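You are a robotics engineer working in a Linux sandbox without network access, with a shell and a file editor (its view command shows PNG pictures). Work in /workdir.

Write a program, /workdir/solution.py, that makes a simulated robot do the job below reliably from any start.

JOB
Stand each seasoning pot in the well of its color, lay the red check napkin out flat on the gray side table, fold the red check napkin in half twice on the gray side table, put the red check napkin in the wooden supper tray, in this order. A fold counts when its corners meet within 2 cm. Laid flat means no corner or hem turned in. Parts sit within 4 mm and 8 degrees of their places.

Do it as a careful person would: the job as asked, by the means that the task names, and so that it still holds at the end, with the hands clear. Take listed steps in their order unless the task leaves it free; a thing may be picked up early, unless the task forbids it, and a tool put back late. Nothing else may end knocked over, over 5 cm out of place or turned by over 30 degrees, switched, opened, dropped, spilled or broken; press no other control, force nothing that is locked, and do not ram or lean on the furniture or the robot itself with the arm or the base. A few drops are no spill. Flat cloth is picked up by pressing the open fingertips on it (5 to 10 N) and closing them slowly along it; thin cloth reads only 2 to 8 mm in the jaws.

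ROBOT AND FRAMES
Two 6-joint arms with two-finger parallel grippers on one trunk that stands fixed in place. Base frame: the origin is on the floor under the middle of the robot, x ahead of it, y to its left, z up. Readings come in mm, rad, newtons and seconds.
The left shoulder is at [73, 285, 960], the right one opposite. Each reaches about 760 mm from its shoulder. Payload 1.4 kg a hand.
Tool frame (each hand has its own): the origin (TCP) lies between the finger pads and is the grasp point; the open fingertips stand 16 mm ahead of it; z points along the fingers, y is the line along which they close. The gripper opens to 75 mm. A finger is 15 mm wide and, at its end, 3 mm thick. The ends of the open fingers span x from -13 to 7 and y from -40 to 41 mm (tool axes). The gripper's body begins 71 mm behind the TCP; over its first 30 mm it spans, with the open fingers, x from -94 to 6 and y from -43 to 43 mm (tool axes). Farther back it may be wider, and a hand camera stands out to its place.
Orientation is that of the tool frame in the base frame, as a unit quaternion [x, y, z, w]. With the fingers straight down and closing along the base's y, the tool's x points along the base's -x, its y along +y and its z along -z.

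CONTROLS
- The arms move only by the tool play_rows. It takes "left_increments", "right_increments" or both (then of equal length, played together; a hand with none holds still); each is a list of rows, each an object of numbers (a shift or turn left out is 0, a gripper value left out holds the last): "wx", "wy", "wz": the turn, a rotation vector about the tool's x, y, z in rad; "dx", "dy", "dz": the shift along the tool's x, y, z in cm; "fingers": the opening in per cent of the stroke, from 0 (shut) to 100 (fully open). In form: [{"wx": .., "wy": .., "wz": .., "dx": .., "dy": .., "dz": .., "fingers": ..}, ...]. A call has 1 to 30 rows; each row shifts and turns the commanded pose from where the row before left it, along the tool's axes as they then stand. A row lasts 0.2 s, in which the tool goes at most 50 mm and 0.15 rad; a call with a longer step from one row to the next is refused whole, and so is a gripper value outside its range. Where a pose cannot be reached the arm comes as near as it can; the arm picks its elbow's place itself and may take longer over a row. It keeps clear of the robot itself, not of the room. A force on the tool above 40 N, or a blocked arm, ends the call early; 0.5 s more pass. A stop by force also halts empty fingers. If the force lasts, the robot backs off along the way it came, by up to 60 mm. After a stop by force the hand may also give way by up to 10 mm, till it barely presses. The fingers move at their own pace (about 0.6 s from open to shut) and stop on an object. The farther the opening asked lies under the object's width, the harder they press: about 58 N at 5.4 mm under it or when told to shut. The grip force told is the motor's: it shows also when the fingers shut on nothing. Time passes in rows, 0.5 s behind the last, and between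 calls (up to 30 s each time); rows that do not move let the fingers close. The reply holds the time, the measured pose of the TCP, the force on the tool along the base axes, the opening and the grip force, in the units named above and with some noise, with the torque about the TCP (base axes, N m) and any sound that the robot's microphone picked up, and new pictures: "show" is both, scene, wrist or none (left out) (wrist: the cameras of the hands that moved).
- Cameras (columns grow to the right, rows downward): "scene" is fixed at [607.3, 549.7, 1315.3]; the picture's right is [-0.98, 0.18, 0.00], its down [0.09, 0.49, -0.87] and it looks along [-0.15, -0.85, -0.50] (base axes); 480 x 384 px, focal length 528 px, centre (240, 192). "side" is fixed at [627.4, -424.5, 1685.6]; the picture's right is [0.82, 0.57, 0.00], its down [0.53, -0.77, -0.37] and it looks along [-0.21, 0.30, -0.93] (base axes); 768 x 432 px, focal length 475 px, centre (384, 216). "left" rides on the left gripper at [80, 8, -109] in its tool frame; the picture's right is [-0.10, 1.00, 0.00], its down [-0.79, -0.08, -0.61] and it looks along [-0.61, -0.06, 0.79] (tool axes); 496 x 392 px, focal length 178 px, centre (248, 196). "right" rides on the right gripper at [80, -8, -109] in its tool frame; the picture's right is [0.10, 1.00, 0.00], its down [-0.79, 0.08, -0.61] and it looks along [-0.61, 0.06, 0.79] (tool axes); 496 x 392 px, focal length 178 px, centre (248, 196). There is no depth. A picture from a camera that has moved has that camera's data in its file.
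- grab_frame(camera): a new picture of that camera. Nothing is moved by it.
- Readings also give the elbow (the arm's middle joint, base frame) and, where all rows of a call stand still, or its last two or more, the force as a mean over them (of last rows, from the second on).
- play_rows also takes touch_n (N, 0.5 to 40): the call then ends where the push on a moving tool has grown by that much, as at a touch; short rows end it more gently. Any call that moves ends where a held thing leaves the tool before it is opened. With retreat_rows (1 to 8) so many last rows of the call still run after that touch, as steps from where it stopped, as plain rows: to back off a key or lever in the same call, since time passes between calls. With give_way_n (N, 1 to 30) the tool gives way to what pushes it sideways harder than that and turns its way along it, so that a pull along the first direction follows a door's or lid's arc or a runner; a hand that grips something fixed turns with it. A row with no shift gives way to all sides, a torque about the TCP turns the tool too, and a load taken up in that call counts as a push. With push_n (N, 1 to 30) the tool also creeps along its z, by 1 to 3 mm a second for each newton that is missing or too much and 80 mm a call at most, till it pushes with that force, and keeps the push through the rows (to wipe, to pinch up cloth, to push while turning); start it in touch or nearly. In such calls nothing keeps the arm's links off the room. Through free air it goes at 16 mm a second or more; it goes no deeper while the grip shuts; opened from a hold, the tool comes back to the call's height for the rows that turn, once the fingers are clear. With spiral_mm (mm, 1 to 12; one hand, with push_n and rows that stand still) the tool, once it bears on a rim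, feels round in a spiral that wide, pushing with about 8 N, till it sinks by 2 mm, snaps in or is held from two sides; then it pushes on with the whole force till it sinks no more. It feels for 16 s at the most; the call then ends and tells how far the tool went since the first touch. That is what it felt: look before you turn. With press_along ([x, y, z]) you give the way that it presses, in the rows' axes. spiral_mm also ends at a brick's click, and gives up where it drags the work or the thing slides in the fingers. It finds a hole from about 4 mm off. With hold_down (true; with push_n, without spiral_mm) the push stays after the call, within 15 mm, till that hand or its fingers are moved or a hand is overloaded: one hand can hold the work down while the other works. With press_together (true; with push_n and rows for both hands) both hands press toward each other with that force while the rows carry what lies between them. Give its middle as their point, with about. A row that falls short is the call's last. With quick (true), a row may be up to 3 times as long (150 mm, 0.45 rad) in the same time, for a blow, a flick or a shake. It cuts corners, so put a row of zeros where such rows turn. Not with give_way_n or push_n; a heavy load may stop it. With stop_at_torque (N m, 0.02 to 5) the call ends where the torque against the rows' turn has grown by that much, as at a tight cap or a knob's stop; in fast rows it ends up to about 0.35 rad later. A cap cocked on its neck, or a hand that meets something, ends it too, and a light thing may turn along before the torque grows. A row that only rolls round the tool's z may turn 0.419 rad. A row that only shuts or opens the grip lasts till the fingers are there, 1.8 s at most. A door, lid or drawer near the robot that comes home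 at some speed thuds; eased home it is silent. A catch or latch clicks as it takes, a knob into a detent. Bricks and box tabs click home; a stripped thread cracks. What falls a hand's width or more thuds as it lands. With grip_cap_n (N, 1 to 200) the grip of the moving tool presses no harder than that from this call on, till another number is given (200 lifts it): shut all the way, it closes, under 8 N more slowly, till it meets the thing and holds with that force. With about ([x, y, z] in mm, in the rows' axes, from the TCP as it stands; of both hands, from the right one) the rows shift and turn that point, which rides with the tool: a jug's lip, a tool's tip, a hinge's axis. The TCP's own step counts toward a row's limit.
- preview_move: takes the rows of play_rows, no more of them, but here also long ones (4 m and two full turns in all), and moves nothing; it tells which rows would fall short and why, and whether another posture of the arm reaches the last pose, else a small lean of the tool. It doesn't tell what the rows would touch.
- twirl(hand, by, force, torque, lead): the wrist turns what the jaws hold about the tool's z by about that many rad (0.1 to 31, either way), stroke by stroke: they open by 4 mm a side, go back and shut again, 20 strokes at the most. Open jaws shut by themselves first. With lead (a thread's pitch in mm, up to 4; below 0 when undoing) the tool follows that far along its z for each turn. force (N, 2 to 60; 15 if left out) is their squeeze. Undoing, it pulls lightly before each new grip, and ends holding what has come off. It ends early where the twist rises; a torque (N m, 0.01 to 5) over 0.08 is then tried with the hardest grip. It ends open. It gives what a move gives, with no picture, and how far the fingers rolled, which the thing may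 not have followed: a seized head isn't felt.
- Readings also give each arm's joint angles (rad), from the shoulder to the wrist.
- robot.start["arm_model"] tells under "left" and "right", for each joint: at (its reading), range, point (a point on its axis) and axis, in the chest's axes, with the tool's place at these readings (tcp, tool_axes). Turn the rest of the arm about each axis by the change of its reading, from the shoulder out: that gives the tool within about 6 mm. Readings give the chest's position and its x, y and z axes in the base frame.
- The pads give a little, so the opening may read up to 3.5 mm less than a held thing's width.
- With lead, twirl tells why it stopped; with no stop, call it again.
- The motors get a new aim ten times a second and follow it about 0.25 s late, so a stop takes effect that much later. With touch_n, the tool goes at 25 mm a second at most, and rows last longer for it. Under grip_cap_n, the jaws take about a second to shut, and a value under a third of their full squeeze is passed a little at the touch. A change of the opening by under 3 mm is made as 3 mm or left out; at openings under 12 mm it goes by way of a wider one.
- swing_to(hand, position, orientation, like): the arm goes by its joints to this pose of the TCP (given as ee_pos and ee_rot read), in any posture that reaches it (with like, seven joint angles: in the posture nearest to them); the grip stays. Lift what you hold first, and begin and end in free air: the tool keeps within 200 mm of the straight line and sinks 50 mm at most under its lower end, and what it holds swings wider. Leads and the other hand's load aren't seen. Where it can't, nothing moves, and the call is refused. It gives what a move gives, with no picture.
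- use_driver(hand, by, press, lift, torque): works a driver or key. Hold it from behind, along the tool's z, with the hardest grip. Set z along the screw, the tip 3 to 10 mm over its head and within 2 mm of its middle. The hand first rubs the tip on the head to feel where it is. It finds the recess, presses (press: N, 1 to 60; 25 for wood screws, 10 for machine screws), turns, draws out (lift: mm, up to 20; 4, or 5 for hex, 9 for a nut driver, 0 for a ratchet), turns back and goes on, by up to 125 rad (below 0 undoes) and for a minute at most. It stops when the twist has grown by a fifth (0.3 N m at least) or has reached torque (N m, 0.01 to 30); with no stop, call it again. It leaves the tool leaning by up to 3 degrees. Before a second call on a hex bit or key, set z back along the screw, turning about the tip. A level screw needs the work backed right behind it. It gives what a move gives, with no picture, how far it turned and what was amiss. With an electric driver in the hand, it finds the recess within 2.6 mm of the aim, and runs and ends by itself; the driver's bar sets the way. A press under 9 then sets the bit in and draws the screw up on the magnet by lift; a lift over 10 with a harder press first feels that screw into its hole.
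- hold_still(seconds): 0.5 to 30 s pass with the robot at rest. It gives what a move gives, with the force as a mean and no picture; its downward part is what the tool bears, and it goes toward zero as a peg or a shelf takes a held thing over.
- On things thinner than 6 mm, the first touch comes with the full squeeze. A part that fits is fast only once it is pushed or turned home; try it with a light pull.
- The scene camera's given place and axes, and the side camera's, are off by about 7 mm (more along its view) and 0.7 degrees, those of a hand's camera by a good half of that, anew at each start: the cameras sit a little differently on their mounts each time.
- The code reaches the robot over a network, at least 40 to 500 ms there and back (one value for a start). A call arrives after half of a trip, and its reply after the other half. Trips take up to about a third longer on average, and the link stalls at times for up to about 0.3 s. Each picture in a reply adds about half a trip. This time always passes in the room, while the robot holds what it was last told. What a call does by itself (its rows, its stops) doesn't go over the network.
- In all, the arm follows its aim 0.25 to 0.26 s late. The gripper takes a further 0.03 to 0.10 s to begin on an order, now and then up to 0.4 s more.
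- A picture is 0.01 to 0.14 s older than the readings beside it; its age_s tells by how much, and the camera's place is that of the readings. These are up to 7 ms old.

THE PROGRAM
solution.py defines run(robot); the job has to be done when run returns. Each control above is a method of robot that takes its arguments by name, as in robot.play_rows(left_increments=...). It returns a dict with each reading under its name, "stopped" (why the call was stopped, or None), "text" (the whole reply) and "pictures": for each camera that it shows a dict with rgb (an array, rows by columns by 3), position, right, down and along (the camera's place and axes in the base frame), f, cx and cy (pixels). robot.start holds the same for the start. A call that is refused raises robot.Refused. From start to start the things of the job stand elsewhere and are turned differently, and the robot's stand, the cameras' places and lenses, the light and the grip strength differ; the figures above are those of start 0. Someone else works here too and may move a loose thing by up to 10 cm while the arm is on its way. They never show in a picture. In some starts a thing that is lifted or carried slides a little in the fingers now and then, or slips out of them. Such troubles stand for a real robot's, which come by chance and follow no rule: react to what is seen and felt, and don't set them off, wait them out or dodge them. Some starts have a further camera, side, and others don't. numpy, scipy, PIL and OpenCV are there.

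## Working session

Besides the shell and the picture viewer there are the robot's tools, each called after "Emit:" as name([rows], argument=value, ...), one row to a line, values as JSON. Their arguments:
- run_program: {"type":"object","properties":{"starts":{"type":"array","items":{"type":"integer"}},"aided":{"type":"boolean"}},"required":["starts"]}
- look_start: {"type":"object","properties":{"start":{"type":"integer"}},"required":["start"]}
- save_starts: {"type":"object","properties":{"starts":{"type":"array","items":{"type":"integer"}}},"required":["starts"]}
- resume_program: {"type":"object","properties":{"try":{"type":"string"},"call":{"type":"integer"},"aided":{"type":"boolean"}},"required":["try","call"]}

Start 0 reads:
t: 0.0
left_ee_pos: [273.5, 3.4, 957.5]
left_ee_rot: [0.001, 1.0, -0.001, 0.002]
left_ft_force: [-0.1, -0.3, -0.1]
left_moment: [-0.01, 0.01, 0.02]
left_gripper_width: 75.0
left_grasp_force: 0.1
left_joint angles: [0.857, 0.471, 0.0, 1.328, 1.339, 1.573, 0.855]
left_elbow: [152.0, 194.0, 1195.0]
right_ee_pos: [300.9, -256.0, 1009.0]
right_ee_rot: [0.0, 1.0, 0.002, 0.001]
right_ft_force: [-0.3, 0.2, 0.4]
right_moment: [-0.01, -0.02, 0.01]
right_gripper_width: 75.0
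right_grasp_force: 0.1
right_joint angles: [0.152, 0.063, 0.0, 1.646, 1.431, 1.567, 0.15]
right_elbow: [96.1, -294.1, 1223.0]
chest position: [0.0, -0.1, 960.2]
chest axes: [[1.0, 0.0, 0.0], [0.0, 1.0, 0.0], [0.0, 0.0, 1.0]]
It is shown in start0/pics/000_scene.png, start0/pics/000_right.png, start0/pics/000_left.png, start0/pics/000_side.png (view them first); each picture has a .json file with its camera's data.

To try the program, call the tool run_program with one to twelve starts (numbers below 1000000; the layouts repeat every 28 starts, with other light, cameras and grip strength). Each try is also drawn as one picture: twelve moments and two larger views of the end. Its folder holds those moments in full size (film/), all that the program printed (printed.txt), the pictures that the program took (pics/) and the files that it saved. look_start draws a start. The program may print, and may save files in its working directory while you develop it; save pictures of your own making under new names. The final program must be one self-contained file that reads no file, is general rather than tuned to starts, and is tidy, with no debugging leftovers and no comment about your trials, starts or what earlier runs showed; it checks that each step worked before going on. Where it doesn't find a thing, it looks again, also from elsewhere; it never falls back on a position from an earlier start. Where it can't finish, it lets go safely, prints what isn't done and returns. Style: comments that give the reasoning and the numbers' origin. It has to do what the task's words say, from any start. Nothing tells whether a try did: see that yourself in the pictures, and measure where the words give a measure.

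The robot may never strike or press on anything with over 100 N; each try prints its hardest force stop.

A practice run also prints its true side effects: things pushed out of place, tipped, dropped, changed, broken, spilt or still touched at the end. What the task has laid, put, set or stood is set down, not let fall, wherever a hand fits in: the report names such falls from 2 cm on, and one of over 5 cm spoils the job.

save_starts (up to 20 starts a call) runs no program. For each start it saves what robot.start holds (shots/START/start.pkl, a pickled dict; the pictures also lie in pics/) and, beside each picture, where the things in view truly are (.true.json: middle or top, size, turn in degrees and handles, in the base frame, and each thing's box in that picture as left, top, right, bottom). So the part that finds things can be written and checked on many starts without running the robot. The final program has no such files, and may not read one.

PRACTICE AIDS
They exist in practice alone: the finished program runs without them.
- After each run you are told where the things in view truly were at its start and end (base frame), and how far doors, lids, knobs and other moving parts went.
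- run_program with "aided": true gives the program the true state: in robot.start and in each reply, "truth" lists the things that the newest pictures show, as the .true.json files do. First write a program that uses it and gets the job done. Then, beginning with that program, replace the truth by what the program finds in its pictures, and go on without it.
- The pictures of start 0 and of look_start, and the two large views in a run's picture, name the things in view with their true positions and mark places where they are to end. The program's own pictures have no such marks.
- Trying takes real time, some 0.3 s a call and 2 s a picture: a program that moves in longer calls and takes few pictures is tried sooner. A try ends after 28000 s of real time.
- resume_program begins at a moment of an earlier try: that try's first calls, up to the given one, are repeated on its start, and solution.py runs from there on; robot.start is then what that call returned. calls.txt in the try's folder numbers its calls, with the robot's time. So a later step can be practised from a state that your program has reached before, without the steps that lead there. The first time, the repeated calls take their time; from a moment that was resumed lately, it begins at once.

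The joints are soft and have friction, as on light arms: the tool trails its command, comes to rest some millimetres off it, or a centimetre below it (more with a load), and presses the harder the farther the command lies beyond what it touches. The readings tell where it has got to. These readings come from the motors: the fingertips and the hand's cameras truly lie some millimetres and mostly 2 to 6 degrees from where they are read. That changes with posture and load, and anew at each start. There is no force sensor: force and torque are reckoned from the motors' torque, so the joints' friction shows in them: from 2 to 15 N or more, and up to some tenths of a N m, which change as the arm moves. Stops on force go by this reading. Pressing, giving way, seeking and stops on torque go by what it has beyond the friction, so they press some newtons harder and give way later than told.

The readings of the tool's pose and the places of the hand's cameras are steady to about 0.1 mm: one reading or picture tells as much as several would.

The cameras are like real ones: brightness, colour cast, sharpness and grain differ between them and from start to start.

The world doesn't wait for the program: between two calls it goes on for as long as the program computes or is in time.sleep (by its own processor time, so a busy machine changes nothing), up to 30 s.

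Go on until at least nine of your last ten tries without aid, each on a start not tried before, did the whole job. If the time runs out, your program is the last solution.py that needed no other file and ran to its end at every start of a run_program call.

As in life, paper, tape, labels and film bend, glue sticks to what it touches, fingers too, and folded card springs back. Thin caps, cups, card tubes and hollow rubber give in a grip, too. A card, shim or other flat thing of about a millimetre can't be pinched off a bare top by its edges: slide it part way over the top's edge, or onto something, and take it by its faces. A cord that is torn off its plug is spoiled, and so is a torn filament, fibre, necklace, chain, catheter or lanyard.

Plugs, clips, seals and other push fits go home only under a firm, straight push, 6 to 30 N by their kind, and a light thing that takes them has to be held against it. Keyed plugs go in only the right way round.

```bash
cd /workdir; ls -laR . | head -50; cat start0/pics/*.json; nproc; free -g; python3 -c "import cv2, scipy, numpy; print(cv2.__version__, scipy.__version__, numpy.__version__)"; python3 --version
```

```text
.:
total 16
drwxr-xr-x  4 agent agent 4096 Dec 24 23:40 .
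drwxr-xr-x 22 root  root  4096 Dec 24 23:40 ..
drwxr-xr-x  2 agent agent 4096 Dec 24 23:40 pics
drwxr-xr-x  3 agent agent 4096 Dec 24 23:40 start0

./pics:
total 8
drwxr-xr-x 2 agent agent 4096 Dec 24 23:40 .
drwxr-xr-x 4 agent agent 4096 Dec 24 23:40 ..

./start0:
total 12
drwxr-xr-x 3 agent agent 4096 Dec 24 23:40 .
drwxr-xr-x 4 agent agent 4096 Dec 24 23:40 ..
drwxr-xr-x 2 agent agent 4096 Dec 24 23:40 pics

./start0/pics:
total 1324
drwxr-xr-x 2 agent agent   4096 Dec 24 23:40 .
drwxr-xr-x 3 agent agent   4096 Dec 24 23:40 ..
-rw-r--r-- 1 agent agent    197 Jan  1  1970 000_left.json
-rw-r--r-- 1 agent agent 277698 Jan  1  1970 000_left.png
-rw-r--r-- 1 agent agent    195 Jan  1  1970 000_right.json
-rw-r--r-- 1 agent agent 254181 Jan  1  1970 000_right.png
-rw-r--r-- 1 agent agent    195 Jan  1  1970 000_scene.json
-rw-r--r-- 1 agent agent 285574 Jan  1  1970 000_scene.png
-rw-r--r-- 1 agent agent    196 Jan  1  1970 000_side.json
-rw-r--r-- 1 agent agent 506416 Jan  1  1970 000_side.png
{"position": [192.4, 11.1, 1066.8], "right": [0.1005, 0.9949, -0.0016], "down": [0.7856, -0.0784, 0.6138], "along": [0.6105, -0.0629, -0.7895], "f": 178.4, "cx": 248.0, "cy": 196.0, "age_s": 0.137}{"position": [221.2, -263.5, 1117.3], "right": [-0.0974, 0.9953, 0.004], "down": [0.787, 0.0746, 0.6126], "along": [0.6093, 0.0628, -0.7904], "f": 178.4, "cx": 248.0, "cy": 196.0, "age_s": 0.119}{"position": [607.3, 549.7, 1315.3], "right": [-0.9845, 0.1752, 0.0], "down": [0.0872, 0.4898, -0.8675], "along": [-0.152, -0.8541, -0.4975], "f": 527.5, "cx": 240.0, "cy": 192.0, "age_s": 0.116}{"position": [627.4, -424.5, 1685.6], "right": [0.8248, 0.5655, 0.0], "down": [0.5262, -0.7674, -0.3664], "along": [-0.2072, 0.3022, -0.9305], "f": 474.9, "cx": 384.0, "cy": 216.0, "age_s": 0.123}2
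               total        used        free      shared  buff/cache   available
Mem:               3           0           3           0           0           3
Swap:              0           0           0
4.12.0 1.16.1 2.3.5
Python 3.13.15
```

View /workdir/start0/pics/000_scene.png

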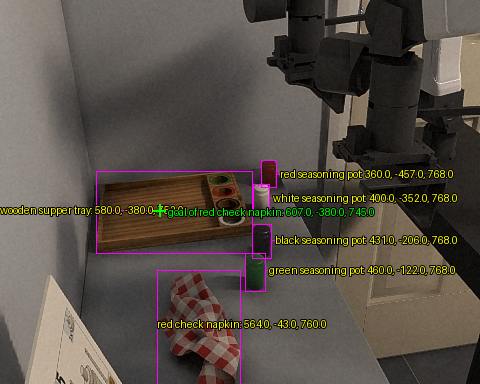

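View /workdir/start0/pics/000_side.png

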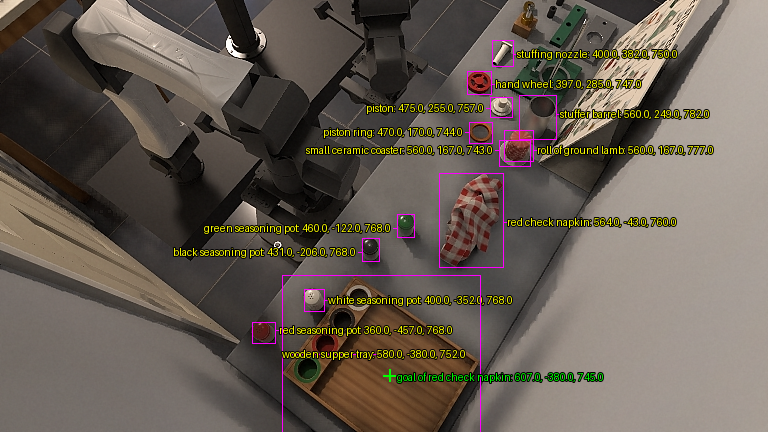

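View /workdir/start0/pics/000_left.png

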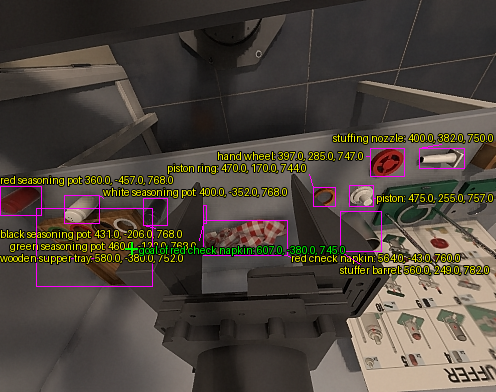

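View /workdir/start0/pics/000_right.png

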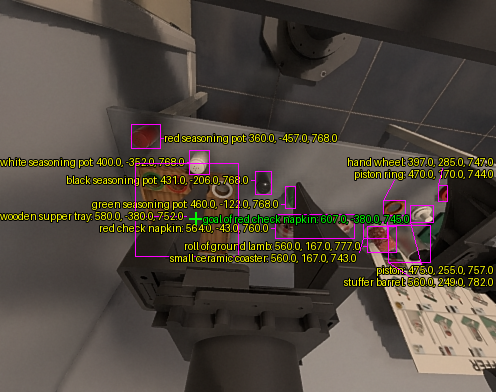

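Emit:
save_starts(starts=[0,1,2,3,4,5,6,7,8,9,10,11,12,13,14,15,16,17,18,19])

```text
shots/0: start.pkl, pics/000_scene.true.json, pics/000_right.true.json, pics/000_left.true.json, pics/000_side.true.json
shots/1: start.pkl, pics/000_scene.true.json, pics/000_right.true.json, pics/000_left.true.json, pics/000_side.true.json
shots/2: start.pkl, pics/000_scene.true.json, pics/000_right.true.json, pics/000_left.true.json, pics/000_side.true.json
shots/3: start.pkl, pics/000_scene.true.json, pics/000_right.true.json, pics/000_left.true.json, pics/000_side.true.json
shots/4: start.pkl, pics/000_scene.true.json, pics/000_right.true.json, pics/000_left.true.json, pics/000_side.true.json
shots/5: start.pkl, pics/000_scene.true.json, pics/000_right.true.json, pics/000_left.true.json, pics/000_side.true.json
shots/6: start.pkl, pics/000_scene.true.json, pics/000_right.true.json, pics/000_left.true.json, pics/000_side.true.json
shots/7: start.pkl, pics/000_scene.true.json, pics/000_right.true.json, pics/000_left.true.json, pics/000_side.true.json
shots/8: start.pkl, pics/000_scene.true.json, pics/000_right.true.json, pics/000_left.true.json, pics/000_side.true.json
shots/9: start.pkl, pics/000_scene.true.json, pics/000_right.true.json, pics/000_left.true.json, pics/000_side.true.json
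shots/10: start.pkl, pics/000_scene.true.json, pics/000_right.true.json, pics/000_left.true.json, pics/000_side.true.json
shots/11: start.pkl, pics/000_scene.true.json, pics/000_right.true.json, pics/000_left.true.json, pics/000_side.true.json
shots/12: start.pkl, pics/000_scene.true.json, pics/000_right.true.json, pics/000_left.true.json, pics/000_side.true.json
shots/13: start.pkl, pics/000_scene.true.json, pics/000_right.true.json, pics/000_left.true.json, pics/000_side.true.json
shots/14: start.pkl, pics/000_scene.true.json, pics/000_right.true.json, pics/000_left.true.json, pics/000_side.true.json
shots/15: start.pkl, pics/000_scene.true.json, pics/000_right.true.json, pics/000_left.true.json, pics/000_side.true.json
shots/16: start.pkl, pics/000_scene.true.json, pics/000_right.true.json, pics/000_left.true.json, pics/000_side.true.json
shots/17: start.pkl, pics/000_scene.true.json, pics/000_right.true.json, pics/000_left.true.json, pics/000_side.true.json
shots/18: start.pkl, pics/000_scene.true.json, pics/000_right.true.json, pics/000_left.true.json, pics/000_side.true.json
shots/19: start.pkl, pics/000_scene.true.json, pics/000_right.true.json, pics/000_left.true.json, pics/000_side.true.json
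```

```bash
cd /workdir; ls shots/0 shots/0/pics; cat shots/0/pics/000_side.true.json; python3 -c "
import pickle
s=pickle.load(open('shots/0/start.pkl','rb'))
for k,v in s.items():
    if k=='pictures':
        for c,p in v.items():
            print(c,{a:(b.shape if hasattr(b,'shape') else b) for a,b in p.items()})
    else: print(k,':',v)
"
```

```text
shots/0:
pics
start.pkl

shots/0/pics:
000_left.json
000_left.png
000_left.true.json
000_right.json
000_right.png
000_right.true.json
000_scene.json
000_scene.png
000_scene.true.json
000_side.json
000_side.png
000_side.true.json
{"time_s": 0.0, "things": [{"name": "white seasoning pot", "centre": [400.0, -352.0, 768.0], "size": [34.0, 34.0, 57.0], "yaw": -81.0, "tilt": 0, "foot_top_z": [740.0, 797.0], "box": [304, 289, 324, 311]}, {"name": "black seasoning pot", "centre": [431.0, -206.0, 768.0], "size": [34.0, 34.0, 57.0], "yaw": -16.0, "tilt": 0, "foot_top_z": [740.0, 797.0], "box": [362, 238, 379, 261]}, {"name": "red seasoning pot", "centre": [360.0, -457.0, 768.0], "size": [34.0, 34.0, 57.0], "yaw": -40.0, "tilt": 0, "foot_top_z": [740.0, 797.0], "box": [252, 322, 275, 343]}, {"name": "green seasoning pot", "centre": [460.0, -122.0, 768.0], "size": [34.0, 34.0, 57.0], "yaw": 116.0, "tilt": 0, "foot_top_z": [740.0, 797.0], "box": [397, 214, 414, 237]}, {"name": "red check napkin", "centre": [564.0, -43.0, 760.0], "corners": [[579.0, 76.0, 755.0], [529.0, 79.0, 748.0], [550.0, -134.0, 755.0], [591.0, -134.0, 758.0]], "top_z": 797.0, "own_corners": [[528.0, -45.0, 751.0], [586.0, -106.0, 741.0], [626.0, -69.0, 741.0], [582.0, 73.0, 742.0]], "lies_open": 0.19, "box": [439, 173, 503, 267]}, {"name": "gray side table", "top": [535.0, 65.0, 740.0], "size": [1200.0, 410.0], "yaw": -90.0}, {"name": "wooden supper tray", "top":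 [607.0, -380.0, 745.0], "size": [212.0, 218.0], "yaw": -90.0}, {"name": "piston ring", "centre": [470.0, 170.0, 744.0], "size": [50.0, 50.0, 8.0], "yaw": -90.0, "tilt": 0, "foot_top_z": [740.0, 748.0], "box": [469, 122, 492, 143]}, {"name": "hand wheel", "centre": [397.0, 285.0, 747.0], "size": [56.0, 56.0, 14.0], "yaw": -90.0, "tilt": 0, "foot_top_z": [740.0, 754.0], "box": [467, 71, 491, 94]}, {"name": "roll of ground lamb", "centre": [560.0, 167.0, 777.0], "size": [46.0, 46.0, 62.0], "yaw": -90.0, "tilt": 0, "foot_top_z": [746.0, 808.0], "box": [504, 130, 533, 161]}, {"name": "piston", "centre": [475.0, 255.0, 757.0], "size": [50.0, 50.0, 34.0], "yaw": -90.0, "tilt": 0, "foot_top_z": [740.0, 774.0], "box": [490, 97, 512, 117]}, {"name": "wooden supper tray", "centre": [580.0, -380.0, 752.0], "size": [228.0, 288.0, 24.0], "yaw": -90.0, "tilt": 0, "foot_top_z": [740.0, 764.0], "box": [282, 275, 480, 432]}, {"name": "small ceramic coaster", "centre": [560.0, 167.0, 743.0], "size": [68.0, 68.0, 6.0], "yaw": 0.0, "tilt": 0, "foot_top_z": [740.0, 746.0], "box": [499, 140, 530, 166]}, {"name": "stuffer barrel", "centre": [560.0, 249.0, 782.0], "size": [58.0, 58.0, 85.0], "yaw": -90.0, "tilt": 0, "foot_top_z": [740.0, 825.0], "box": [519, 95, 556, 139]}, {"name": "stuffing nozzle", "centre": [400.0, 382.0, 750.0], "size": [28.0, 56.0, 28.0], "yaw": 0.0, "tilt": 8, "foot_top_z": [733.0, 768.0], "box": [492, 40, 513, 66]}]}stopped : None
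text : t: 0.0
left_ee_pos: [273.5, 3.4, 957.5]
left_ee_rot: [0.001, 1.0, -0.001, 0.002]
left_ft_force: [-0.1, -0.3, -0.1]
left_moment: [-0.01, 0.01, 0.02]
left_gripper_width: 75.0
left_grasp_force: 0.1
left_joint angles: [0.857, 0.471, 0.0, 1.328, 1.339, 1.573, 0.855]
left_elbow: [152.0, 194.0, 1195.0]
right_ee_pos: [300.9, -256.0, 1009.0]
right_ee_rot: [0.0, 1.0, 0.002, 0.001]
right_ft_force: [-0.3, 0.2, 0.4]
right_moment: [-0.01, -0.02, 0.01]
right_gripper_width: 75.0
right_grasp_force: 0.1
right_joint angles: [0.152, 0.063, 0.0, 1.646, 1.431, 1.567, 0.15]
right_elbow: [96.1, -294.1, 1223.0]
chest position: [0.0, -0.1, 960.2]
chest axes: [[1.0, 0.0, 0.0], [0.0, 1.0, 0.0], [0.0, 0.0, 1.0]]
t : 0.0
left_ee_pos : [273.5, 3.4, 957.5]
left_ee_rot : [0.001, 1.0, -0.001, 0.002]
left_ft_force : [-0.1, -0.3, -0.1]
left_moment : [-0.01, 0.01, 0.02]
left_gripper_width : 75.0
left_grasp_force : 0.1
left_joint angles : [0.857, 0.471, 0.0, 1.328, 1.339, 1.573, 0.855]
left_elbow : [152.0, 194.0, 1195.0]
right_ee_pos : [300.9, -256.0, 1009.0]
right_ee_rot : [0.0, 1.0, 0.002, 0.001]
right_ft_force : [-0.3, 0.2, 0.4]
right_moment : [-0.01, -0.02, 0.01]
right_gripper_width : 75.0
right_grasp_force : 0.1
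right_joint angles : [0.152, 0.063, 0.0, 1.646, 1.431, 1.567, 0.15]
right_elbow : [96.1, -294.1, 1223.0]
chest position : [0.0, -0.1, 960.2]
chest axes : [[1.0, 0.0, 0.0], [0.0, 1.0, 0.0], [0.0, 0.0, 1.0]]
scene {'position': (3,), 'right': (3,), 'down': (3,), 'along': (3,), 'f': 527.5, 'cx': 240.0, 'cy': 192.0, 'age_s': 0.116, 'rgb': (384, 480, 3)}
right {'position': (3,), 'right': (3,), 'down': (3,), 'along': (3,), 'f': 178.4, 'cx': 248.0, 'cy': 196.0, 'age_s': 0.119, 'rgb': (392, 496, 3)}
left {'position': (3,), 'right': (3,), 'down': (3,), 'along': (3,), 'f': 178.4, 'cx': 248.0, 'cy': 196.0, 'age_s': 0.137, 'rgb': (392, 496, 3)}
side {'position': (3,), 'right': (3,), 'down': (3,), 'along': (3,), 'f': 474.9, 'cx': 384.0, 'cy': 216.0, 'age_s': 0.123, 'rgb': (432, 768, 3)}
arm_model : {'left': {'at': [0.85661, 0.47141, 0.0, 1.32837, 1.33832, 1.57254, 0.85451], 'range': [[-2.58309, 3.01942], [-1.53589, 2.05949], [0.0, 0.0], [0.03491, 3.05433], [-1.53589, 1.53589], [0.03491, 3.10669], [-2.05949, 2.05949]], 'point': [[60.0, 300.0, -40.9], [73.1, 284.9, 0.0], [73.1, 284.9, 0.0], [151.6, 194.3, 235.2], [316.8, 3.7, 238.0], [342.9, -26.3, 164.1], [317.2, 3.5, 128.7]], 'axis': [[0.0, 0.0, -1.0], [0.7556, 0.6551, 0.0], [0.0, 0.0, 0.0], [0.7556, 0.6551, 0.0], [0.7556, 0.6551, 0.0], [0.6551, -0.7556, 0.0034], [-0.0035, 0.0015, 1.0]], 'slides': [False, False, False, False, False, False, False], 'tcp': [273.6, 3.4, -2.4], 'tool_axes': [[-1.0, 0.0021, -0.0035], [0.0021, 1.0, -0.0015], [0.0035, -0.0015, -1.0]]}, 'right': {'at': [0.15097, 0.06336, 0.0, 1.64532, 1.4303, 1.56678, 0.15027], 'range': [[-2.58309, 3.01942], [-1.53589, 2.05949], [0.0, 0.0], [0.03491, 3.05433], [-1.53589, 1.53589], [0.03491, 3.10669], [-2.05949, 2.05949]], 'point': [[60.0, -300.0, -40.9], [79.8, -297.0, 0.0],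 [79.8, -297.0, 0.0], [96.3, -294.4, 263.5], [344.4, -256.7, 289.2], [383.6, -250.8, 215.3], [344.6, -256.5, 179.9]], 'axis': [[0.0, 0.0, 1.0], [-0.1505, 0.9886, 0.0], [0.0, 0.0, 0.0], [-0.1505, 0.9886, 0.0], [-0.1505, 0.9886, 0.0], [-0.9886, -0.1505, -0.0026], [0.002, 0.0043, -1.0]], 'slides': [False, False, False, False, False, False, False], 'tcp': [300.9, -256.0, 48.8], 'tool_axes': [[-1.0, -0.0007, -0.002], [-0.0007, 1.0, 0.0043], [0.002, 0.0043, -1.0]]}}
```

Emit:
save_starts(starts=[20,21,22,23,24,25,26,27,28,29,30,31,32,33,34,35,36,37,38,39])

```text
shots/20: start.pkl, pics/000_scene.true.json, pics/000_right.true.json, pics/000_left.true.json, pics/000_side.true.json
shots/21: start.pkl, pics/000_scene.true.json, pics/000_right.true.json, pics/000_left.true.json, pics/000_side.true.json
shots/22: start.pkl, pics/000_scene.true.json, pics/000_right.true.json, pics/000_left.true.json, pics/000_side.true.json
shots/23: start.pkl, pics/000_scene.true.json, pics/000_right.true.json, pics/000_left.true.json, pics/000_side.true.json
shots/24: start.pkl, pics/000_scene.true.json, pics/000_right.true.json, pics/000_left.true.json, pics/000_side.true.json
shots/25: start.pkl, pics/000_scene.true.json, pics/000_right.true.json, pics/000_left.true.json, pics/000_side.true.json
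shots/26: start.pkl, pics/000_scene.true.json, pics/000_right.true.json, pics/000_left.true.json, pics/000_side.true.json
shots/27: start.pkl, pics/000_scene.true.json, pics/000_right.true.json, pics/000_left.true.json, pics/000_side.true.json
shots/28: start.pkl, pics/000_scene.true.json, pics/000_right.true.json, pics/000_left.true.json, pics/000_side.true.json
shots/29: start.pkl, pics/000_scene.true.json, pics/000_right.true.json, pics/000_left.true.json, pics/000_side.true.json
shots/30: start.pkl, pics/000_scene.true.json, pics/000_right.true.json, pics/000_left.true.json, pics/000_side.true.json
shots/31: start.pkl, pics/000_scene.true.json, pics/000_right.true.json, pics/000_left.true.json, pics/000_side.true.json
shots/32: start.pkl, pics/000_scene.true.json, pics/000_right.true.json, pics/000_left.true.json, pics/000_side.true.json
shots/33: start.pkl, pics/000_scene.true.json, pics/000_right.true.json, pics/000_left.true.json, pics/000_side.true.json
shots/34: start.pkl, pics/000_scene.true.json, pics/000_right.true.json, pics/000_left.true.json, pics/000_side.true.json
shots/35: start.pkl, pics/000_scene.true.json, pics/000_right.true.json, pics/000_left.true.json, pics/000_side.true.json
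shots/36: start.pkl, pics/000_scene.true.json, pics/000_right.true.json, pics/000_left.true.json, pics/000_side.true.json
shots/37: start.pkl, pics/000_scene.true.json, pics/000_right.true.json, pics/000_left.true.json, pics/000_side.true.json
shots/38: start.pkl, pics/000_scene.true.json, pics/000_right.true.json, pics/000_left.true.json, pics/000_side.true.json
shots/39: start.pkl, pics/000_scene.true.json, pics/000_right.true.json, pics/000_left.true.json, pics/000_side.true.json
```

```bash
cd /workdir; cat > summ.py <<'E'
import pickle,json,glob,os
for i in range(40):
    if not os.path.exists(f'shots/{i}'): continue
    s=pickle.load(open(f'shots/{i}/start.pkl','rb'))
    th={}
    for f in glob.glob(f'shots/{i}/pics/*.true.json'):
        for t in json.load(open(f))['things']:
            th[t['name']+('_top' if 'top' in t else '')]=t
    print('==',i,list(s['pictures']),'L',s['left_ee_pos'],'R',s['right_ee_pos'],'chest',s['chest position'], 'scene',s['pictures']['scene']['position'])
    print('   table',th.get('gray side table_top'))
    t=th.get('wooden supper tray'); print('   tray',t and (t['centre'],t['size'],t['yaw']), th.get('wooden supper tray_top',{}).get('top'))
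    print('   pots',[(k.split()[0],t['centre'],t['size'][0],t['size'][2]) for k,t in th.items() if 'seasoning' in k])
    t=th.get('red check napkin'); print('   nap',t and (t['centre'],t['own_corners'],t['top_z'],t['lies_open']))
    print('   other',[(k,t.get('centre',t.get('top'))[:2]) for k,t in th.items() if not any(w in k for w in ('seasoning','napkin','tray','side table'))])
E
python3 summ.py | head -130
```

```text
== 0 ['scene', 'right', 'left', 'side'] L [273.5, 3.4, 957.5] R [300.9, -256.0, 1009.0] chest [0.0, -0.1, 960.2] scene [ 607.3  549.7 1315.3]
   table {'name': 'gray side table', 'top': [535.0, 65.0, 740.0], 'size': [1200.0, 410.0], 'yaw': -90.0}
   tray ([580.0, -380.0, 752.0], [228.0, 288.0, 24.0], -90.0) [607.0, -380.0, 745.0]
   pots [('white', [400.0, -352.0, 768.0], 34.0, 57.0), ('black', [431.0, -206.0, 768.0], 34.0, 57.0), ('red', [360.0, -457.0, 768.0], 34.0, 57.0), ('green', [460.0, -122.0, 768.0], 34.0, 57.0)]
   nap ([564.0, -43.0, 760.0], [[528.0, -45.0, 751.0], [586.0, -106.0, 741.0], [626.0, -69.0, 741.0], [582.0, 73.0, 742.0]], 797.0, 0.19)
   other [('piston ring', [470.0, 170.0]), ('hand wheel', [397.0, 285.0]), ('roll of ground lamb', [560.0, 167.0]), ('piston', [475.0, 255.0]), ('small ceramic coaster', [560.0, 167.0]), ('stuffer barrel', [560.0, 249.0]), ('stuffing nozzle', [400.0, 382.0])]
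== 1 ['scene', 'right', 'left', 'side'] L [271.4, 20.0, 988.3] R [329.8, -288.9, 982.6] chest [0.1, -0.0, 959.9] scene [ 531.   527.7 1427.6]
   table {'name': 'gray side table', 'top': [485.0, 115.0, 740.0], 'size': [1200.0, 410.0], 'yaw': -90.0}
   tray ([530.0, -330.0, 752.0], [228.0, 288.0, 24.0], -90.0) [557.0, -330.0, 745.0]
   pots [('white', [321.0, -299.0, 768.0], 34.0, 57.0), ('black', [359.0, -157.0, 768.0], 34.0, 57.0), ('red', [346.0, -380.0, 768.0], 34.0, 57.0), ('green', [331.0, -216.0, 768.0], 34.0, 57.0)]
   nap ([485.0, -67.0, 758.0], [[423.0, -73.0, 745.0], [472.0, -153.0, 741.0], [546.0, -97.0, 741.0], [483.0, 70.0, 741.0]], 799.0, 0.24)
   other [('piston ring', [420.0, 220.0]), ('roll of ground lamb', [510.0, 217.0]), ('small ceramic coaster', [510.0, 217.0]), ('piston', [425.0, 305.0]), ('hand wheel', [347.0, 335.0]), ('stuffer barrel', [510.0, 299.0])]
== 2 ['scene', 'right', 'left', 'side'] L [272.3, -21.4, 957.8] R [317.0, -345.1, 957.4] chest [-0.1, -0.1, 960.2] scene [ 514.8 -325.  2075.8]
   table {'name': 'gray side table', 'top': [485.0, 65.0, 740.0], 'size': [1200.0, 410.0], 'yaw': -90.0}
   tray ([530.0, -380.0, 752.0], [228.0, 288.0, 24.0], -90.0) [557.0, -380.0, 745.0]
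   pots [('white', [329.0, -428.0, 768.0], 34.0, 57.0), ('black', [310.0, -197.0, 768.0], 34.0, 57.0), ('red', [338.0, -493.0, 768.0], 34.0, 57.0), ('green', [311.0, -328.0, 768.0], 34.0, 57.0)]
   nap ([563.0, -46.0, 759.0], [[503.0, -40.0, 743.0], [545.0, -116.0, 741.0], [611.0, -105.0, 741.0], [561.0, 63.0, 741.0]], 790.0, 0.21)
   other [('piston ring', [420.0, 170.0]), ('roll of ground lamb', [510.0, 167.0]), ('small ceramic coaster', [510.0, 167.0]), ('piston', [425.0, 255.0]), ('hand wheel', [347.0, 285.0]), ('stuffer barrel', [510.0, 249.0])]
== 3 ['scene', 'right', 'left', 'side'] L [267.6, 55.1, 957.8] R [321.9, -228.5, 957.5] chest [0.2, 0.2, 960.2] scene [ 261.4  -57.9 2090.2]
   table {'name': 'gray side table', 'top': [485.0, 115.0, 740.0], 'size': [1200.0, 410.0], 'yaw': -90.0}
   tray ([530.0, -330.0, 752.0], [228.0, 288.0, 24.0], -90.0) [557.0, -330.0, 745.0]
   pots [('white', [364.0, -115.0, 768.0], 34.0, 57.0), ('black', [348.0, -172.0, 768.0], 34.0, 57.0), ('red', [343.0, -420.0, 768.0], 34.0, 57.0), ('green', [334.0, -265.0, 768.0], 34.0, 57.0)]
   nap ([453.0, 10.0, 762.0], [[399.0, 4.0, 741.0], [447.0, -70.0, 741.0], [501.0, -39.0, 755.0], [434.0, 132.0, 741.0]], 797.0, 0.19)
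   other [('piston ring', [420.0, 220.0]), ('roll of ground lamb', [510.0, 217.0]), ('hand wheel', [347.0, 335.0]), ('piston', [425.0, 305.0]), ('small ceramic coaster', [510.0, 217.0]), ('stuffer barrel', [510.0, 299.0]), ('stuffing nozzle', [350.0, 432.0])]
== 4 ['scene', 'right', 'left', 'side'] L [273.4, -11.2, 957.5] R [284.7, -273.4, 957.2] chest [-0.1, 0.1, 959.8] scene [ 576.2  411.6 1504.7]
   table {'name': 'gray side table', 'top': [535.0, 65.0, 740.0], 'size': [1200.0, 410.0], 'yaw': -90.0}
   tray ([580.0, -380.0, 752.0], [228.0, 288.0, 24.0], -90.0) [607.0, -380.0, 745.0]
   pots [('white', [375.0, -416.0, 768.0], 34.0, 57.0), ('black', [424.0, -107.0, 768.0], 34.0, 57.0), ('red', [358.0, -482.0, 768.0], 34.0, 57.0), ('green', [377.0, -335.0, 768.0], 34.0, 57.0)]
   nap ([566.0, -34.0, 759.0], [[525.0, -70.0, 744.0], [604.0, -113.0, 741.0], [628.0, -66.0, 745.0], [497.0, 96.0, 746.0]], 787.0, 0.22)
   other [('piston ring', [470.0, 170.0]), ('hand wheel', [397.0, 285.0]), ('roll of ground lamb', [560.0, 167.0]), ('piston', [475.0, 255.0]), ('small ceramic coaster', [560.0, 167.0]), ('stuffer barrel', [560.0, 249.0])]
== 5 ['scene', 'right', 'left', 'side'] L [273.8, -0.4, 957.2] R [292.9, -265.3, 957.0] chest [0.0, -0.0, 959.9] scene [ 453.2  352.8 1567. ]
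   table {'name': 'gray side table', 'top': [485.0, 65.0, 740.0], 'size': [1200.0, 410.0], 'yaw': -90.0}
   tray ([530.0, -380.0, 752.0], [228.0, 288.0, 24.0], -90.0) [557.0, -380.0, 745.0]
   pots [('white', [345.0, -388.0, 768.0], 34.0, 57.0), ('black', [333.0, -273.0, 768.0], 34.0, 57.0), ('red', [313.0, -474.0, 768.0], 34.0, 57.0), ('green', [343.0, -176.0, 768.0], 34.0, 57.0)]
   nap ([476.0, -38.0, 759.0], [[421.0, -47.0, 745.0], [481.0, -111.0, 741.0], [541.0, -50.0, 766.0], [486.0, 98.0, 741.0]], 799.0, 0.23)
   other [('piston ring', [420.0, 170.0]), ('roll of ground lamb', [510.0, 167.0]), ('small ceramic coaster', [510.0, 167.0]), ('hand wheel', [347.0, 285.0]), ('piston', [425.0, 255.0]), ('stuffer barrel', [510.0, 249.0])]
== 6 ['scene', 'right', 'left', 'side'] L [272.8, 25.2, 985.8] R [266.3, -291.8, 956.9] chest [-0.0, 0.1, 960.2] scene [ 223.2  791.4 1687.6]
   table {'name': 'gray side table', 'top': [435.0, 115.0, 740.0], 'size': [1200.0, 410.0], 'yaw': -90.0}
   tray ([480.0, -330.0, 752.0], [228.0, 288.0, 24.0], -90.0) [507.0, -330.0, 745.0]
   pots [('white', [245.0, -316.0, 768.0], 34.0, 57.0), ('black', [294.0, -382.0, 768.0], 34.0, 57.0), ('red', [256.0, -237.0, 768.0], 34.0, 57.0), ('green', [297.0, -172.0, 768.0], 34.0, 57.0)]
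   nap ([423.0, 13.0, 761.0], [[377.0, 27.0, 741.0], [411.0, -65.0, 741.0], [456.0, -42.0, 742.0], [459.0, 134.0, 741.0]], 802.0, 0.21)
   other [('piston ring', [370.0, 220.0]), ('roll of ground lamb', [460.0, 217.0]), ('small ceramic coaster', [460.0, 217.0]), ('piston', [375.0, 305.0]), ('stuffer barrel', [460.0, 299.0]), ('hand wheel', [297.0, 335.0])]
== 7 ['scene', 'right', 'left', 'side'] L [274.1, 5.9, 957.7] R [307.5, -302.7, 957.3] chest [-0.0, -0.0, 960.0] scene [ 564.2  347.9 1518.4]
   table {'name': 'gray side table', 'top': [485.0, 15.0, 740.0], 'size': [1200.0, 410.0], 'yaw': -90.0}
   tray ([530.0, -430.0, 752.0], [228.0, 288.0, 24.0], -90.0) [557.0, -430.0, 745.0]
   pots [('white', [454.0, -269.0, 768.0], 34.0, 57.0), ('black', [349.0, -370.0, 768.0], 34.0, 57.0), ('red', [324.0, -436.0, 768.0], 34.0, 57.0), ('green', [292.0, -379.0, 768.0], 34.0, 57.0)]
   nap ([510.0, -151.0, 763.0], [[446.0, -130.0, 741.0], [469.0, -227.0, 741.0], [569.0, -169.0, 741.0], [537.0, -32.0, 741.0]], 803.0, 0.22)
   other [('piston ring', [420.0, 120.0]), ('roll of ground lamb', [510.0, 117.0]), ('hand wheel', [347.0, 235.0]), ('piston', [425.0, 205.0]), ('small ceramic coaster', [510.0, 117.0]), ('stuffer barrel', [510.0, 199.0]), ('stuffing nozzle', [350.0, 332.0]), ('stuffer base', [473.0, 335.0])]
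== 8 ['scene', 'right', 'left', 'side'] L [273.4, 14.6, 957.3] R [311.2, -296.7, 957.1] chest [-0.0, -0.0, 959.9] scene [ 497.   565.6 1317.5]
   table {'name': 'gray side table', 'top': [535.0, 65.0, 740.0], 'size': [1200.0, 410.0], 'yaw': -90.0}
   tray ([580.0, -380.0, 752.0], [228.0, 288.0, 24.0], -90.0) [607.0, -380.0, 745.0]
   pots [('white', [368.0, -444.0, 768.0], 34.0, 57.0), ('black', [411.0, -136.0, 768.0], 34.0, 57.0), ('red', [388.0, -383.0, 768.0], 34.0, 57.0), ('green', [390.0, -257.0, 768.0], 34.0, 57.0)]
   nap ([611.0, -31.0, 765.0], [[561.0, -13.0, 741.0], [585.0, -108.0, 741.0], [646.0, -93.0, 741.0], [623.0, 86.0, 741.0]], 804.0, 0.2)
   other [('piston ring', [470.0, 170.0]), ('hand wheel', [397.0, 285.0]), ('roll of ground lamb', [560.0, 167.0]), ('piston', [475.0, 255.0]), ('small ceramic coaster', [560.0, 167.0]), ('stuffer barrel', [560.0, 249.0]), ('stuffing nozzle', [400.0, 382.0])]
== 9 ['scene', 'right', 'left', 'side'] L [268.7, -42.2, 957.8] R [276.3, -283.1, 1008.0] chest [-0.1, 0.1, 959.9] scene [ 520.6  283.2 1551.4]
   table {'name': 'gray side table', 'top': [485.0, -35.0, 740.0], 'size': [1200.0, 410.0], 'yaw': -90.0}
   tray ([530.0, -480.0, 752.0], [228.0, 288.0, 24.0], -90.0) [557.0, -480.0, 745.0]
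   pots [('white', [346.0, -505.0, 768.0], 34.0, 57.0), ('black', [380.0, -275.0, 768.0], 34.0, 57.0), ('red', [338.0, -586.0, 768.0], 34.0, 57.0), ('green', [322.0, -404.0, 768.0], 34.0, 57.0)]
   nap ([538.0, -178.0, 759.0], [[482.0, -189.0, 741.0], [546.0, -257.0, 742.0], [597.0, -215.0, 755.0], [525.0, -35.0, 741.0]], 792.0, 0.24)
   other [('piston ring', [420.0, 70.0]), ('hand wheel', [347.0, 185.0]), ('roll of ground lamb', [510.0, 67.0]), ('piston', [425.0, 155.0]), ('small ceramic coaster', [510.0, 67.0]), ('stuffer barrel', [510.0, 149.0]), ('stuffing nozzle', [350.0, 282.0])]
== 10 ['scene', 'right', 'left', 'side'] L [271.2, -34.7, 957.7] R [236.7, -350.7, 957.4] chest [-0.1, -0.1, 960.1] scene [ 394.1  449.3 1430.1]
   table {'name': 'gray side table', 'top': [485.0, 15.0, 740.0], 'size': [1200.0, 410.0], 'yaw': -90.0}
   tray ([530.0, -430.0, 752.0], [228.0, 288.0, 24.0], -90.0) [557.0, -430.0, 745.0]
   pots [('white', [329.0, -483.0, 768.0], 34.0, 57.0), ('black', [328.0, -318.0, 768.0], 34.0, 57.0), ('red', [320.0, -549.0, 768.0], 34.0, 57.0), ('green', [392.0, -276.0, 768.0], 34.0, 57.0)]
   nap ([516.0, -100.0, 756.0], [[459.0, -115.0, 741.0], [514.0, -184.0, 741.0], [575.0, -143.0, 741.0], [492.0, 26.0, 741.0]], 785.0, 0.24)
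   other [('piston ring', [420.0, 120.0]), ('roll of ground lamb', [510.0, 117.0]), ('hand wheel', [347.0, 235.0]), ('piston', [425.0, 205.0]), ('small ceramic coaster', [510.0, 117.0]), ('stuffer barrel', [510.0, 199.0]), ('stuffing nozzle', [350.0, 332.0])]
== 11 ['scene', 'right', 'left', 'side'] L [273.1, 11.8, 957.4] R [276.8, -281.4, 997.2] chest [0.0, 0.2, 960.1] scene [ 522.8  441.8 1470.5]
   table {'name': 'gray side table', 'top': [485.0, 65.0, 740.0], 'size': [1200.0, 410.0], 'yaw': -90.0}
   tray ([530.0, -380.0, 752.0], [228.0, 288.0, 24.0], -90.0) [557.0, -380.0, 745.0]
   pots [('white', [345.0, -416.0, 768.0], 34.0, 57.0), ('black', [341.0, -324.0, 768.0], 34.0, 57.0), ('red', [311.0, -495.0, 768.0], 34.0, 57.0), ('green', [407.0, -169.0, 768.0], 34.0, 57.0)]
   nap ([509.0, -111.0, 755.0], [[462.0, -123.0, 755.0], [521.0, -186.0, 742.0], [574.0, -138.0, 745.0], [516.0, 27.0, 742.0]], 789.0, 0.23)
   other [('piston ring', [420.0, 170.0]), ('roll of ground lamb', [510.0, 167.0]), ('hand wheel', [347.0, 285.0]), ('piston', [425.0, 255.0]), ('small ceramic coaster', [510.0, 167.0]), ('stuffer barrel', [510.0, 249.0]), ('stuffing nozzle', [350.0, 382.0])]
== 12 ['scene', 'right', 'left', 'side'] L [273.9, -0.7, 957.2] R [307.4, -248.5, 1000.0] chest [0.1, -0.0, 959.8] scene [ 506.6  527.9 1373.5]
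   table {'name': 'gray side table', 'top': [485.0, 65.0, 740.0], 'size': [1200.0, 410.0], 'yaw': -90.0}
   tray ([530.0, -380.0, 752.0], [228.0, 288.0, 24.0], -90.0) [557.0, -380.0, 745.0]
   pots [('white', [349.0, -391.0, 768.0], 34.0, 57.0), ('black', [328.0, -209.0, 768.0], 34.0, 57.0), ('red', [304.0, -453.0, 768.0], 34.0, 57.0), ('green', [472.0, -209.0, 768.0], 34.0, 57.0)]
   nap ([472.0, -63.0, 762.0], [[417.0, -82.0, 745.0], [471.0, -143.0, 741.0], [514.0, -113.0, 741.0], [456.0, 76.0, 753.0]], 799.0, 0.21)
   other [('piston ring', [420.0, 170.0]), ('roll of ground lamb', [510.0, 167.0]), ('small ceramic coaster', [510.0, 167.0]), ('piston', [425.0, 255.0]), ('hand wheel', [347.0, 285.0]), ('stuffer barrel', [510.0, 249.0]), ('stuffing nozzle', [350.0, 382.0])]
== 13 ['scene', 'right', 'left', 'side'] L [273.0, 23.3, 957.3] R [275.1, -282.7, 1017.3] chest [-0.1, 0.1, 959.9] scene [ 552.8  420.5 1482.2]
   table {'name': 'gray side table', 'top': [485.0, 65.0, 740.0], 'size': [1200.0, 410.0], 'yaw': -90.0}
   tray ([530.0, -380.0, 752.0], [228.0, 288.0, 24.0], -90.0) [557.0, -380.0, 745.0]
   pots [('white', [324.0, -368.0, 768.0], 34.0, 57.0), ('black', [458.0, -225.0, 768.0], 34.0, 57.0), ('red', [325.0, -437.0, 768.0], 34.0, 57.0), ('green', [319.0, -216.0, 768.0], 34.0, 57.0)]
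   nap ([542.0, -19.0, 756.0], [[503.0, -31.0, 749.0], [553.0, -100.0, 741.0], [594.0, -53.0, 742.0], [500.0, 99.0, 741.0]], 785.0, 0.23)
   other [('piston ring', [420.0, 170.0]), ('roll of ground lamb', [510.0, 167.0]), ('hand wheel', [347.0, 285.0]), ('piston', [425.0, 255.0]), ('small ceramic coaster', [510.0, 167.0]), ('stuffer barrel', [510.0, 249.0]), ('stuffing nozzle', [350.0, 382.0])]
== 14 ['scene', 'right', 'left', 'side'] L [273.7, -6.7, 957.4] R [248.9, -357.9, 956.9] chest [0.1, 0.0, 960.0] scene [ 460.6  413.1 1456.7]
   table {'name': 'gray side table', 'top': [485.0, 15.0, 740.0], 'size': [1200.0, 410.0], 'yaw': -90.0}
   tray ([530.0, -430.0, 752.0], [228.0, 288.0, 24.0], -90.0) [557.0, -430.0, 745.0]
   pots [('white', [334.0, -475.0, 768.0], 34.0, 57.0), ('black', [338.0, -347.0, 768.0], 34.0, 57.0), ('red', [334.0, -549.0, 768.0], 34.0, 57.0), ('green', [379.0, -143.0, 768.0], 34.0, 57.0)]
   nap ([581.0, -80.0, 759.0], [[501.0, -68.0, 741.0], [528.0, -169.0, 741.0], [662.0, -115.0, 741.0], [571.0, 34.0, 765.0]], 800.0, 0.28)
   other [('piston ring', [420.0, 120.0]), ('roll of ground lamb', [510.0, 117.0]), ('hand wheel', [347.0, 235.0]), ('piston', [425.0, 205.0]), ('small ceramic coaster', [510.0, 117.0]), ('stuffer barrel', [510.0, 199.0]), ('stuffing nozzle', [350.0, 332.0]), ('stuffer base', [473.0, 335.0])]
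== 15 ['scene', 'right', 'left', 'side'] L [272.7, -13.4, 957.7] R [306.6, -346.4, 1021.8] chest [-0.1, -0.0, 959.9] scene [ 456.4  677.7 1706.5]
   table {'name': 'gray side table', 'top': [485.0, 15.0, 740.0], 'size': [1200.0, 410.0], 'yaw': -90.0}
   tray ([530.0, -430.0, 752.0], [228.0, 288.0, 24.0], -90.0) [557.0, -430.0, 745.0]
   pots [('white', [343.0, -460.0, 768.0], 34.0, 57.0), ('black', [310.0, -336.0, 768.0], 34.0, 57.0), ('red', [344.0, -266.0, 768.0], 34.0, 57.0), ('green', [346.0, -399.0, 768.0], 34.0, 57.0)]
   nap ([526.0, -92.0, 758.0], [[478.0, -123.0, 742.0], [544.0, -177.0, 741.0], [585.0, -135.0, 741.0], [518.0, 40.0, 741.0]], 790.0, 0.23)
   other [('piston ring', [420.0, 120.0]), ('roll of ground lamb', [510.0, 117.0]), ('hand wheel', [347.0, 235.0]), ('piston', [425.0, 205.0]), ('small ceramic coaster', [510.0, 117.0]), ('stuffer barrel', [510.0, 199.0]), ('stuffing nozzle', [350.0, 332.0]), ('stuffer base', [473.0, 335.0])]
== 16 ['scene', 'right', 'left', 'side'] L [273.2, 23.8, 957.3] R [324.0, -270.0, 985.9] chest [0.0, 0.1, 960.1] scene [ 584.7  338.2 1562.6]
   table {'name': 'gray side table', 'top': [535.0, 65.0, 740.0], 'size': [1200.0, 410.0], 'yaw': -90.0}
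   tray ([580.0, -380.0, 752.0], [228.0, 288.0, 24.0], -90.0) [607.0, -380.0, 745.0]
   pots [('white', [383.0, -109.0, 768.0], 34.0, 57.0), ('black', [422.0, -188.0, 768.0], 34.0, 57.0), ('red', [392.0, -364.0, 768.0], 34.0, 57.0), ('green', [448.0, -104.0, 768.0], 34.0, 57.0)]
   nap ([566.0, -22.0, 763.0], [[518.0, -10.0, 741.0], [530.0, -112.0, 741.0], [640.0, -59.0, 743.0], [567.0, 106.0, 741.0]], 809.0, 0.24)
   other [('piston ring', [470.0, 170.0]), ('hand wheel', [397.0, 285.0]), ('roll of ground lamb', [560.0, 167.0]), ('piston', [475.0, 255.0]), ('small ceramic coaster', [560.0, 167.0]), ('stuffer barrel', [560.0, 249.0]), ('stuffing nozzle', [400.0, 382.0])]
== 17 ['scene', 'right', 'left', 'side'] L [268.3, 51.0, 957.6] R [308.6, -246.3, 1008.9] chest [-0.1, -0.1, 959.9] scene [ 356.2  603.3 1327.1]
   table {'name': 'gray side table', 'top': [485.0, 115.0, 740.0], 'size': [1200.0, 410.0], 'yaw': -90.0}
   tray ([530.0, -330.0, 752.0], [228.0, 288.0, 24.0], -90.0) [557.0, -330.0, 745.0]
   pots [('white', [335.0, -164.0, 768.0], 34.0, 57.0), ('black', [528.0, -96.0, 768.0], 34.0, 57.0), ('red', [334.0, -434.0, 768.0], 34.0, 57.0), ('green', [418.0, -123.0, 768.0], 34.0, 57.0)]
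   nap ([478.0, -26.0, 761.0], [[426.0, -61.0, 744.0], [496.0, -100.0, 741.0], [535.0, -21.0, 771.0], [420.0, 79.0, 741.0]], 806.0, 0.18)
   other [('piston ring', [420.0, 220.0]), ('roll of ground lamb', [510.0, 217.0]), ('hand wheel', [347.0, 335.0]), ('small ceramic coaster', [510.0, 217.0]), ('piston', [425.0, 305.0]), ('stuffer barrel', [510.0, 299.0])]
== 18 ['scene', 'right', 'left', 'side'] L [272.3, -27.4, 957.6] R [158.4, -544.1, 984.7] chest [-0.1, -0.0, 960.2] scene [ 567.   261.1 1565.2]
   table {'name': 'gray side table', 'top': [485.0, -35.0, 740.0], 'size': [1200.0, 410.0], 'yaw': -90.0}
   tray ([530.0, -480.0, 752.0], [228.0, 288.0, 24.0], -90.0) [557.0, -480.0, 745.0]
   pots [('white', [348.0, -507.0, 768.0], 34.0, 57.0), ('black', [358.0, -254.0, 768.0], 34.0, 57.0), ('red', [342.0, -582.0, 768.0], 34.0, 57.0), ('green', [327.0, -426.0, 768.0], 34.0, 57.0)]
   nap ([509.0, -211.0, 761.0], [[448.0, -223.0, 748.0], [510.0, -294.0, 741.0], [561.0, -254.0, 777.0], [471.0, -83.0, 741.0]], 803.0, 0.18)
   other [('piston ring', [420.0, 70.0]), ('hand wheel', [347.0, 185.0]), ('roll of ground lamb', [510.0, 67.0]), ('piston', [425.0, 155.0]), ('small ceramic coaster', [510.0, 67.0]), ('stuffer barrel', [510.0, 149.0]), ('stuffing nozzle', [350.0, 282.0]), ('stuffer base', [473.0, 285.0])]
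== 19 ['scene', 'right', 'left', 'side'] L [273.1, -4.8, 957.7] R [277.0, -281.0, 957.4] chest [0.1, -0.1, 960.0] scene [ 470.   437.3 1431.4]
   table {'name': 'gray side table', 'top': [485.0, 15.0, 740.0], 'size': [1200.0, 410.0], 'yaw': -90.0}
   tray ([530.0, -430.0, 752.0], [228.0, 288.0, 24.0], -90.0) [557.0, -430.0, 745.0]
   pots [('white', [330.0, -445.0, 768.0], 34.0, 57.0), ('black', [366.0, -147.0, 768.0], 34.0, 57.0), ('red', [310.0, -524.0, 768.0], 34.0, 57.0), ('green', [407.0, -272.0, 768.0], 34.0, 57.0)]
   nap ([503.0, -137.0, 760.0], [[454.0, -158.0, 741.0], [520.0, -212.0, 741.0], [573.0, -158.0, 756.0], [486.0, -7.0, 741.0]], 793.0, 0.2)
   other [('piston ring', [420.0, 120.0]), ('roll of ground lamb', [510.0, 117.0]), ('hand wheel', [347.0, 235.0]), ('piston', [425.0, 205.0]), ('small ceramic coaster', [510.0, 117.0]), ('stuffer barrel', [510.0, 199.0]), ('stuffing nozzle', [350.0, 332.0]), ('stuffer base', [473.0, 335.0])]
== 20 ['scene', 'right', 'left', 'side'] L [272.6, -22.7, 957.8] R [347.3, -361.6, 957.3] chest [-0.1, -0.0, 960.0] scene [ 561.2  478.1 1412.3]
   table {'name': 'gray side table', 'top': [485.0, 65.0, 740.0], 'size': [1200.0, 410.0], 'yaw': -90.0}
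   tray ([530.0, -380.0, 752.0], [228.0, 288.0, 24.0], -90.0) [557.0, -380.0, 745.0]
   pots [('white', [345.0, -383.0, 768.0], 34.0, 57.0), ('black', [334.0, -261.0, 768.0], 34.0, 57.0), ('red', [322.0, -493.0, 768.0], 34.0, 57.0), ('green', [498.0, -214.0, 768.0], 34.0, 57.0)]
   nap ([474.0, -35.0, 758.0], [[436.0, -28.0, 741.0], [456.0, -106.0, 742.0], [519.0, -99.0, 741.0], [502.0, 94.0, 741.0]], 786.0, 0.21)
   other [('piston ring', [420.0, 170.0]), ('roll of ground lamb', [510.0, 167.0]), ('small ceramic coaster', [510.0, 167.0]), ('piston', [425.0, 255.0]), ('hand wheel', [347.0, 285.0]), ('stuffer barrel', [510.0, 249.0])]
== 21 ['scene', 'right', 'left', 'side'] L [271.9, -24.2, 957.6] R [285.3, -380.9, 1015.8] chest [0.1, -0.1, 959.9] scene [ 417.7  519.5 1330.1]
   table {'name': 'gray side table', 'top': [485.0, 15.0, 740.0], 'size': [1200.0, 410.0], 'yaw': -90.0}
   tray ([530.0, -430.0, 752.0], [228.0, 288.0, 24.0], -90.0) [557.0, -430.0, 745.0]
   pots [('white', [310.0, -398.0, 768.0], 34.0, 57.0), ('black', [315.0, -247.0, 768.0], 34.0, 57.0), ('red', [323.0, -488.0, 768.0], 34.0, 57.0), ('green', [383.0, -172.0, 768.0], 34.0, 57.0)]Traceback (most recent call last):
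  File "/workdir/summ.py", line 14, in <module>
    print('   other',[(k,t.get('centre',t.get('top'))[:2]) for k,t in th.items() if not any(w in k for w in ('seasoning','napkin','tray','side table'))])
    ~~~~~^^^^^^^^^^^^^^^^^^^^^^^^^^^^^^^^^^^^^^^^^^^^^^^^^^^^^^^^^^^^^^^^^^^^^^^^^^^^^^^^^^^^^^^^^^^^^^^^^^^^^^^^^^^^^^^^^^^^^^^^^^^^^^^^^^^^^^^^^^^^^^^^
BrokenPipeError: [Errno 32] Broken pipe
```

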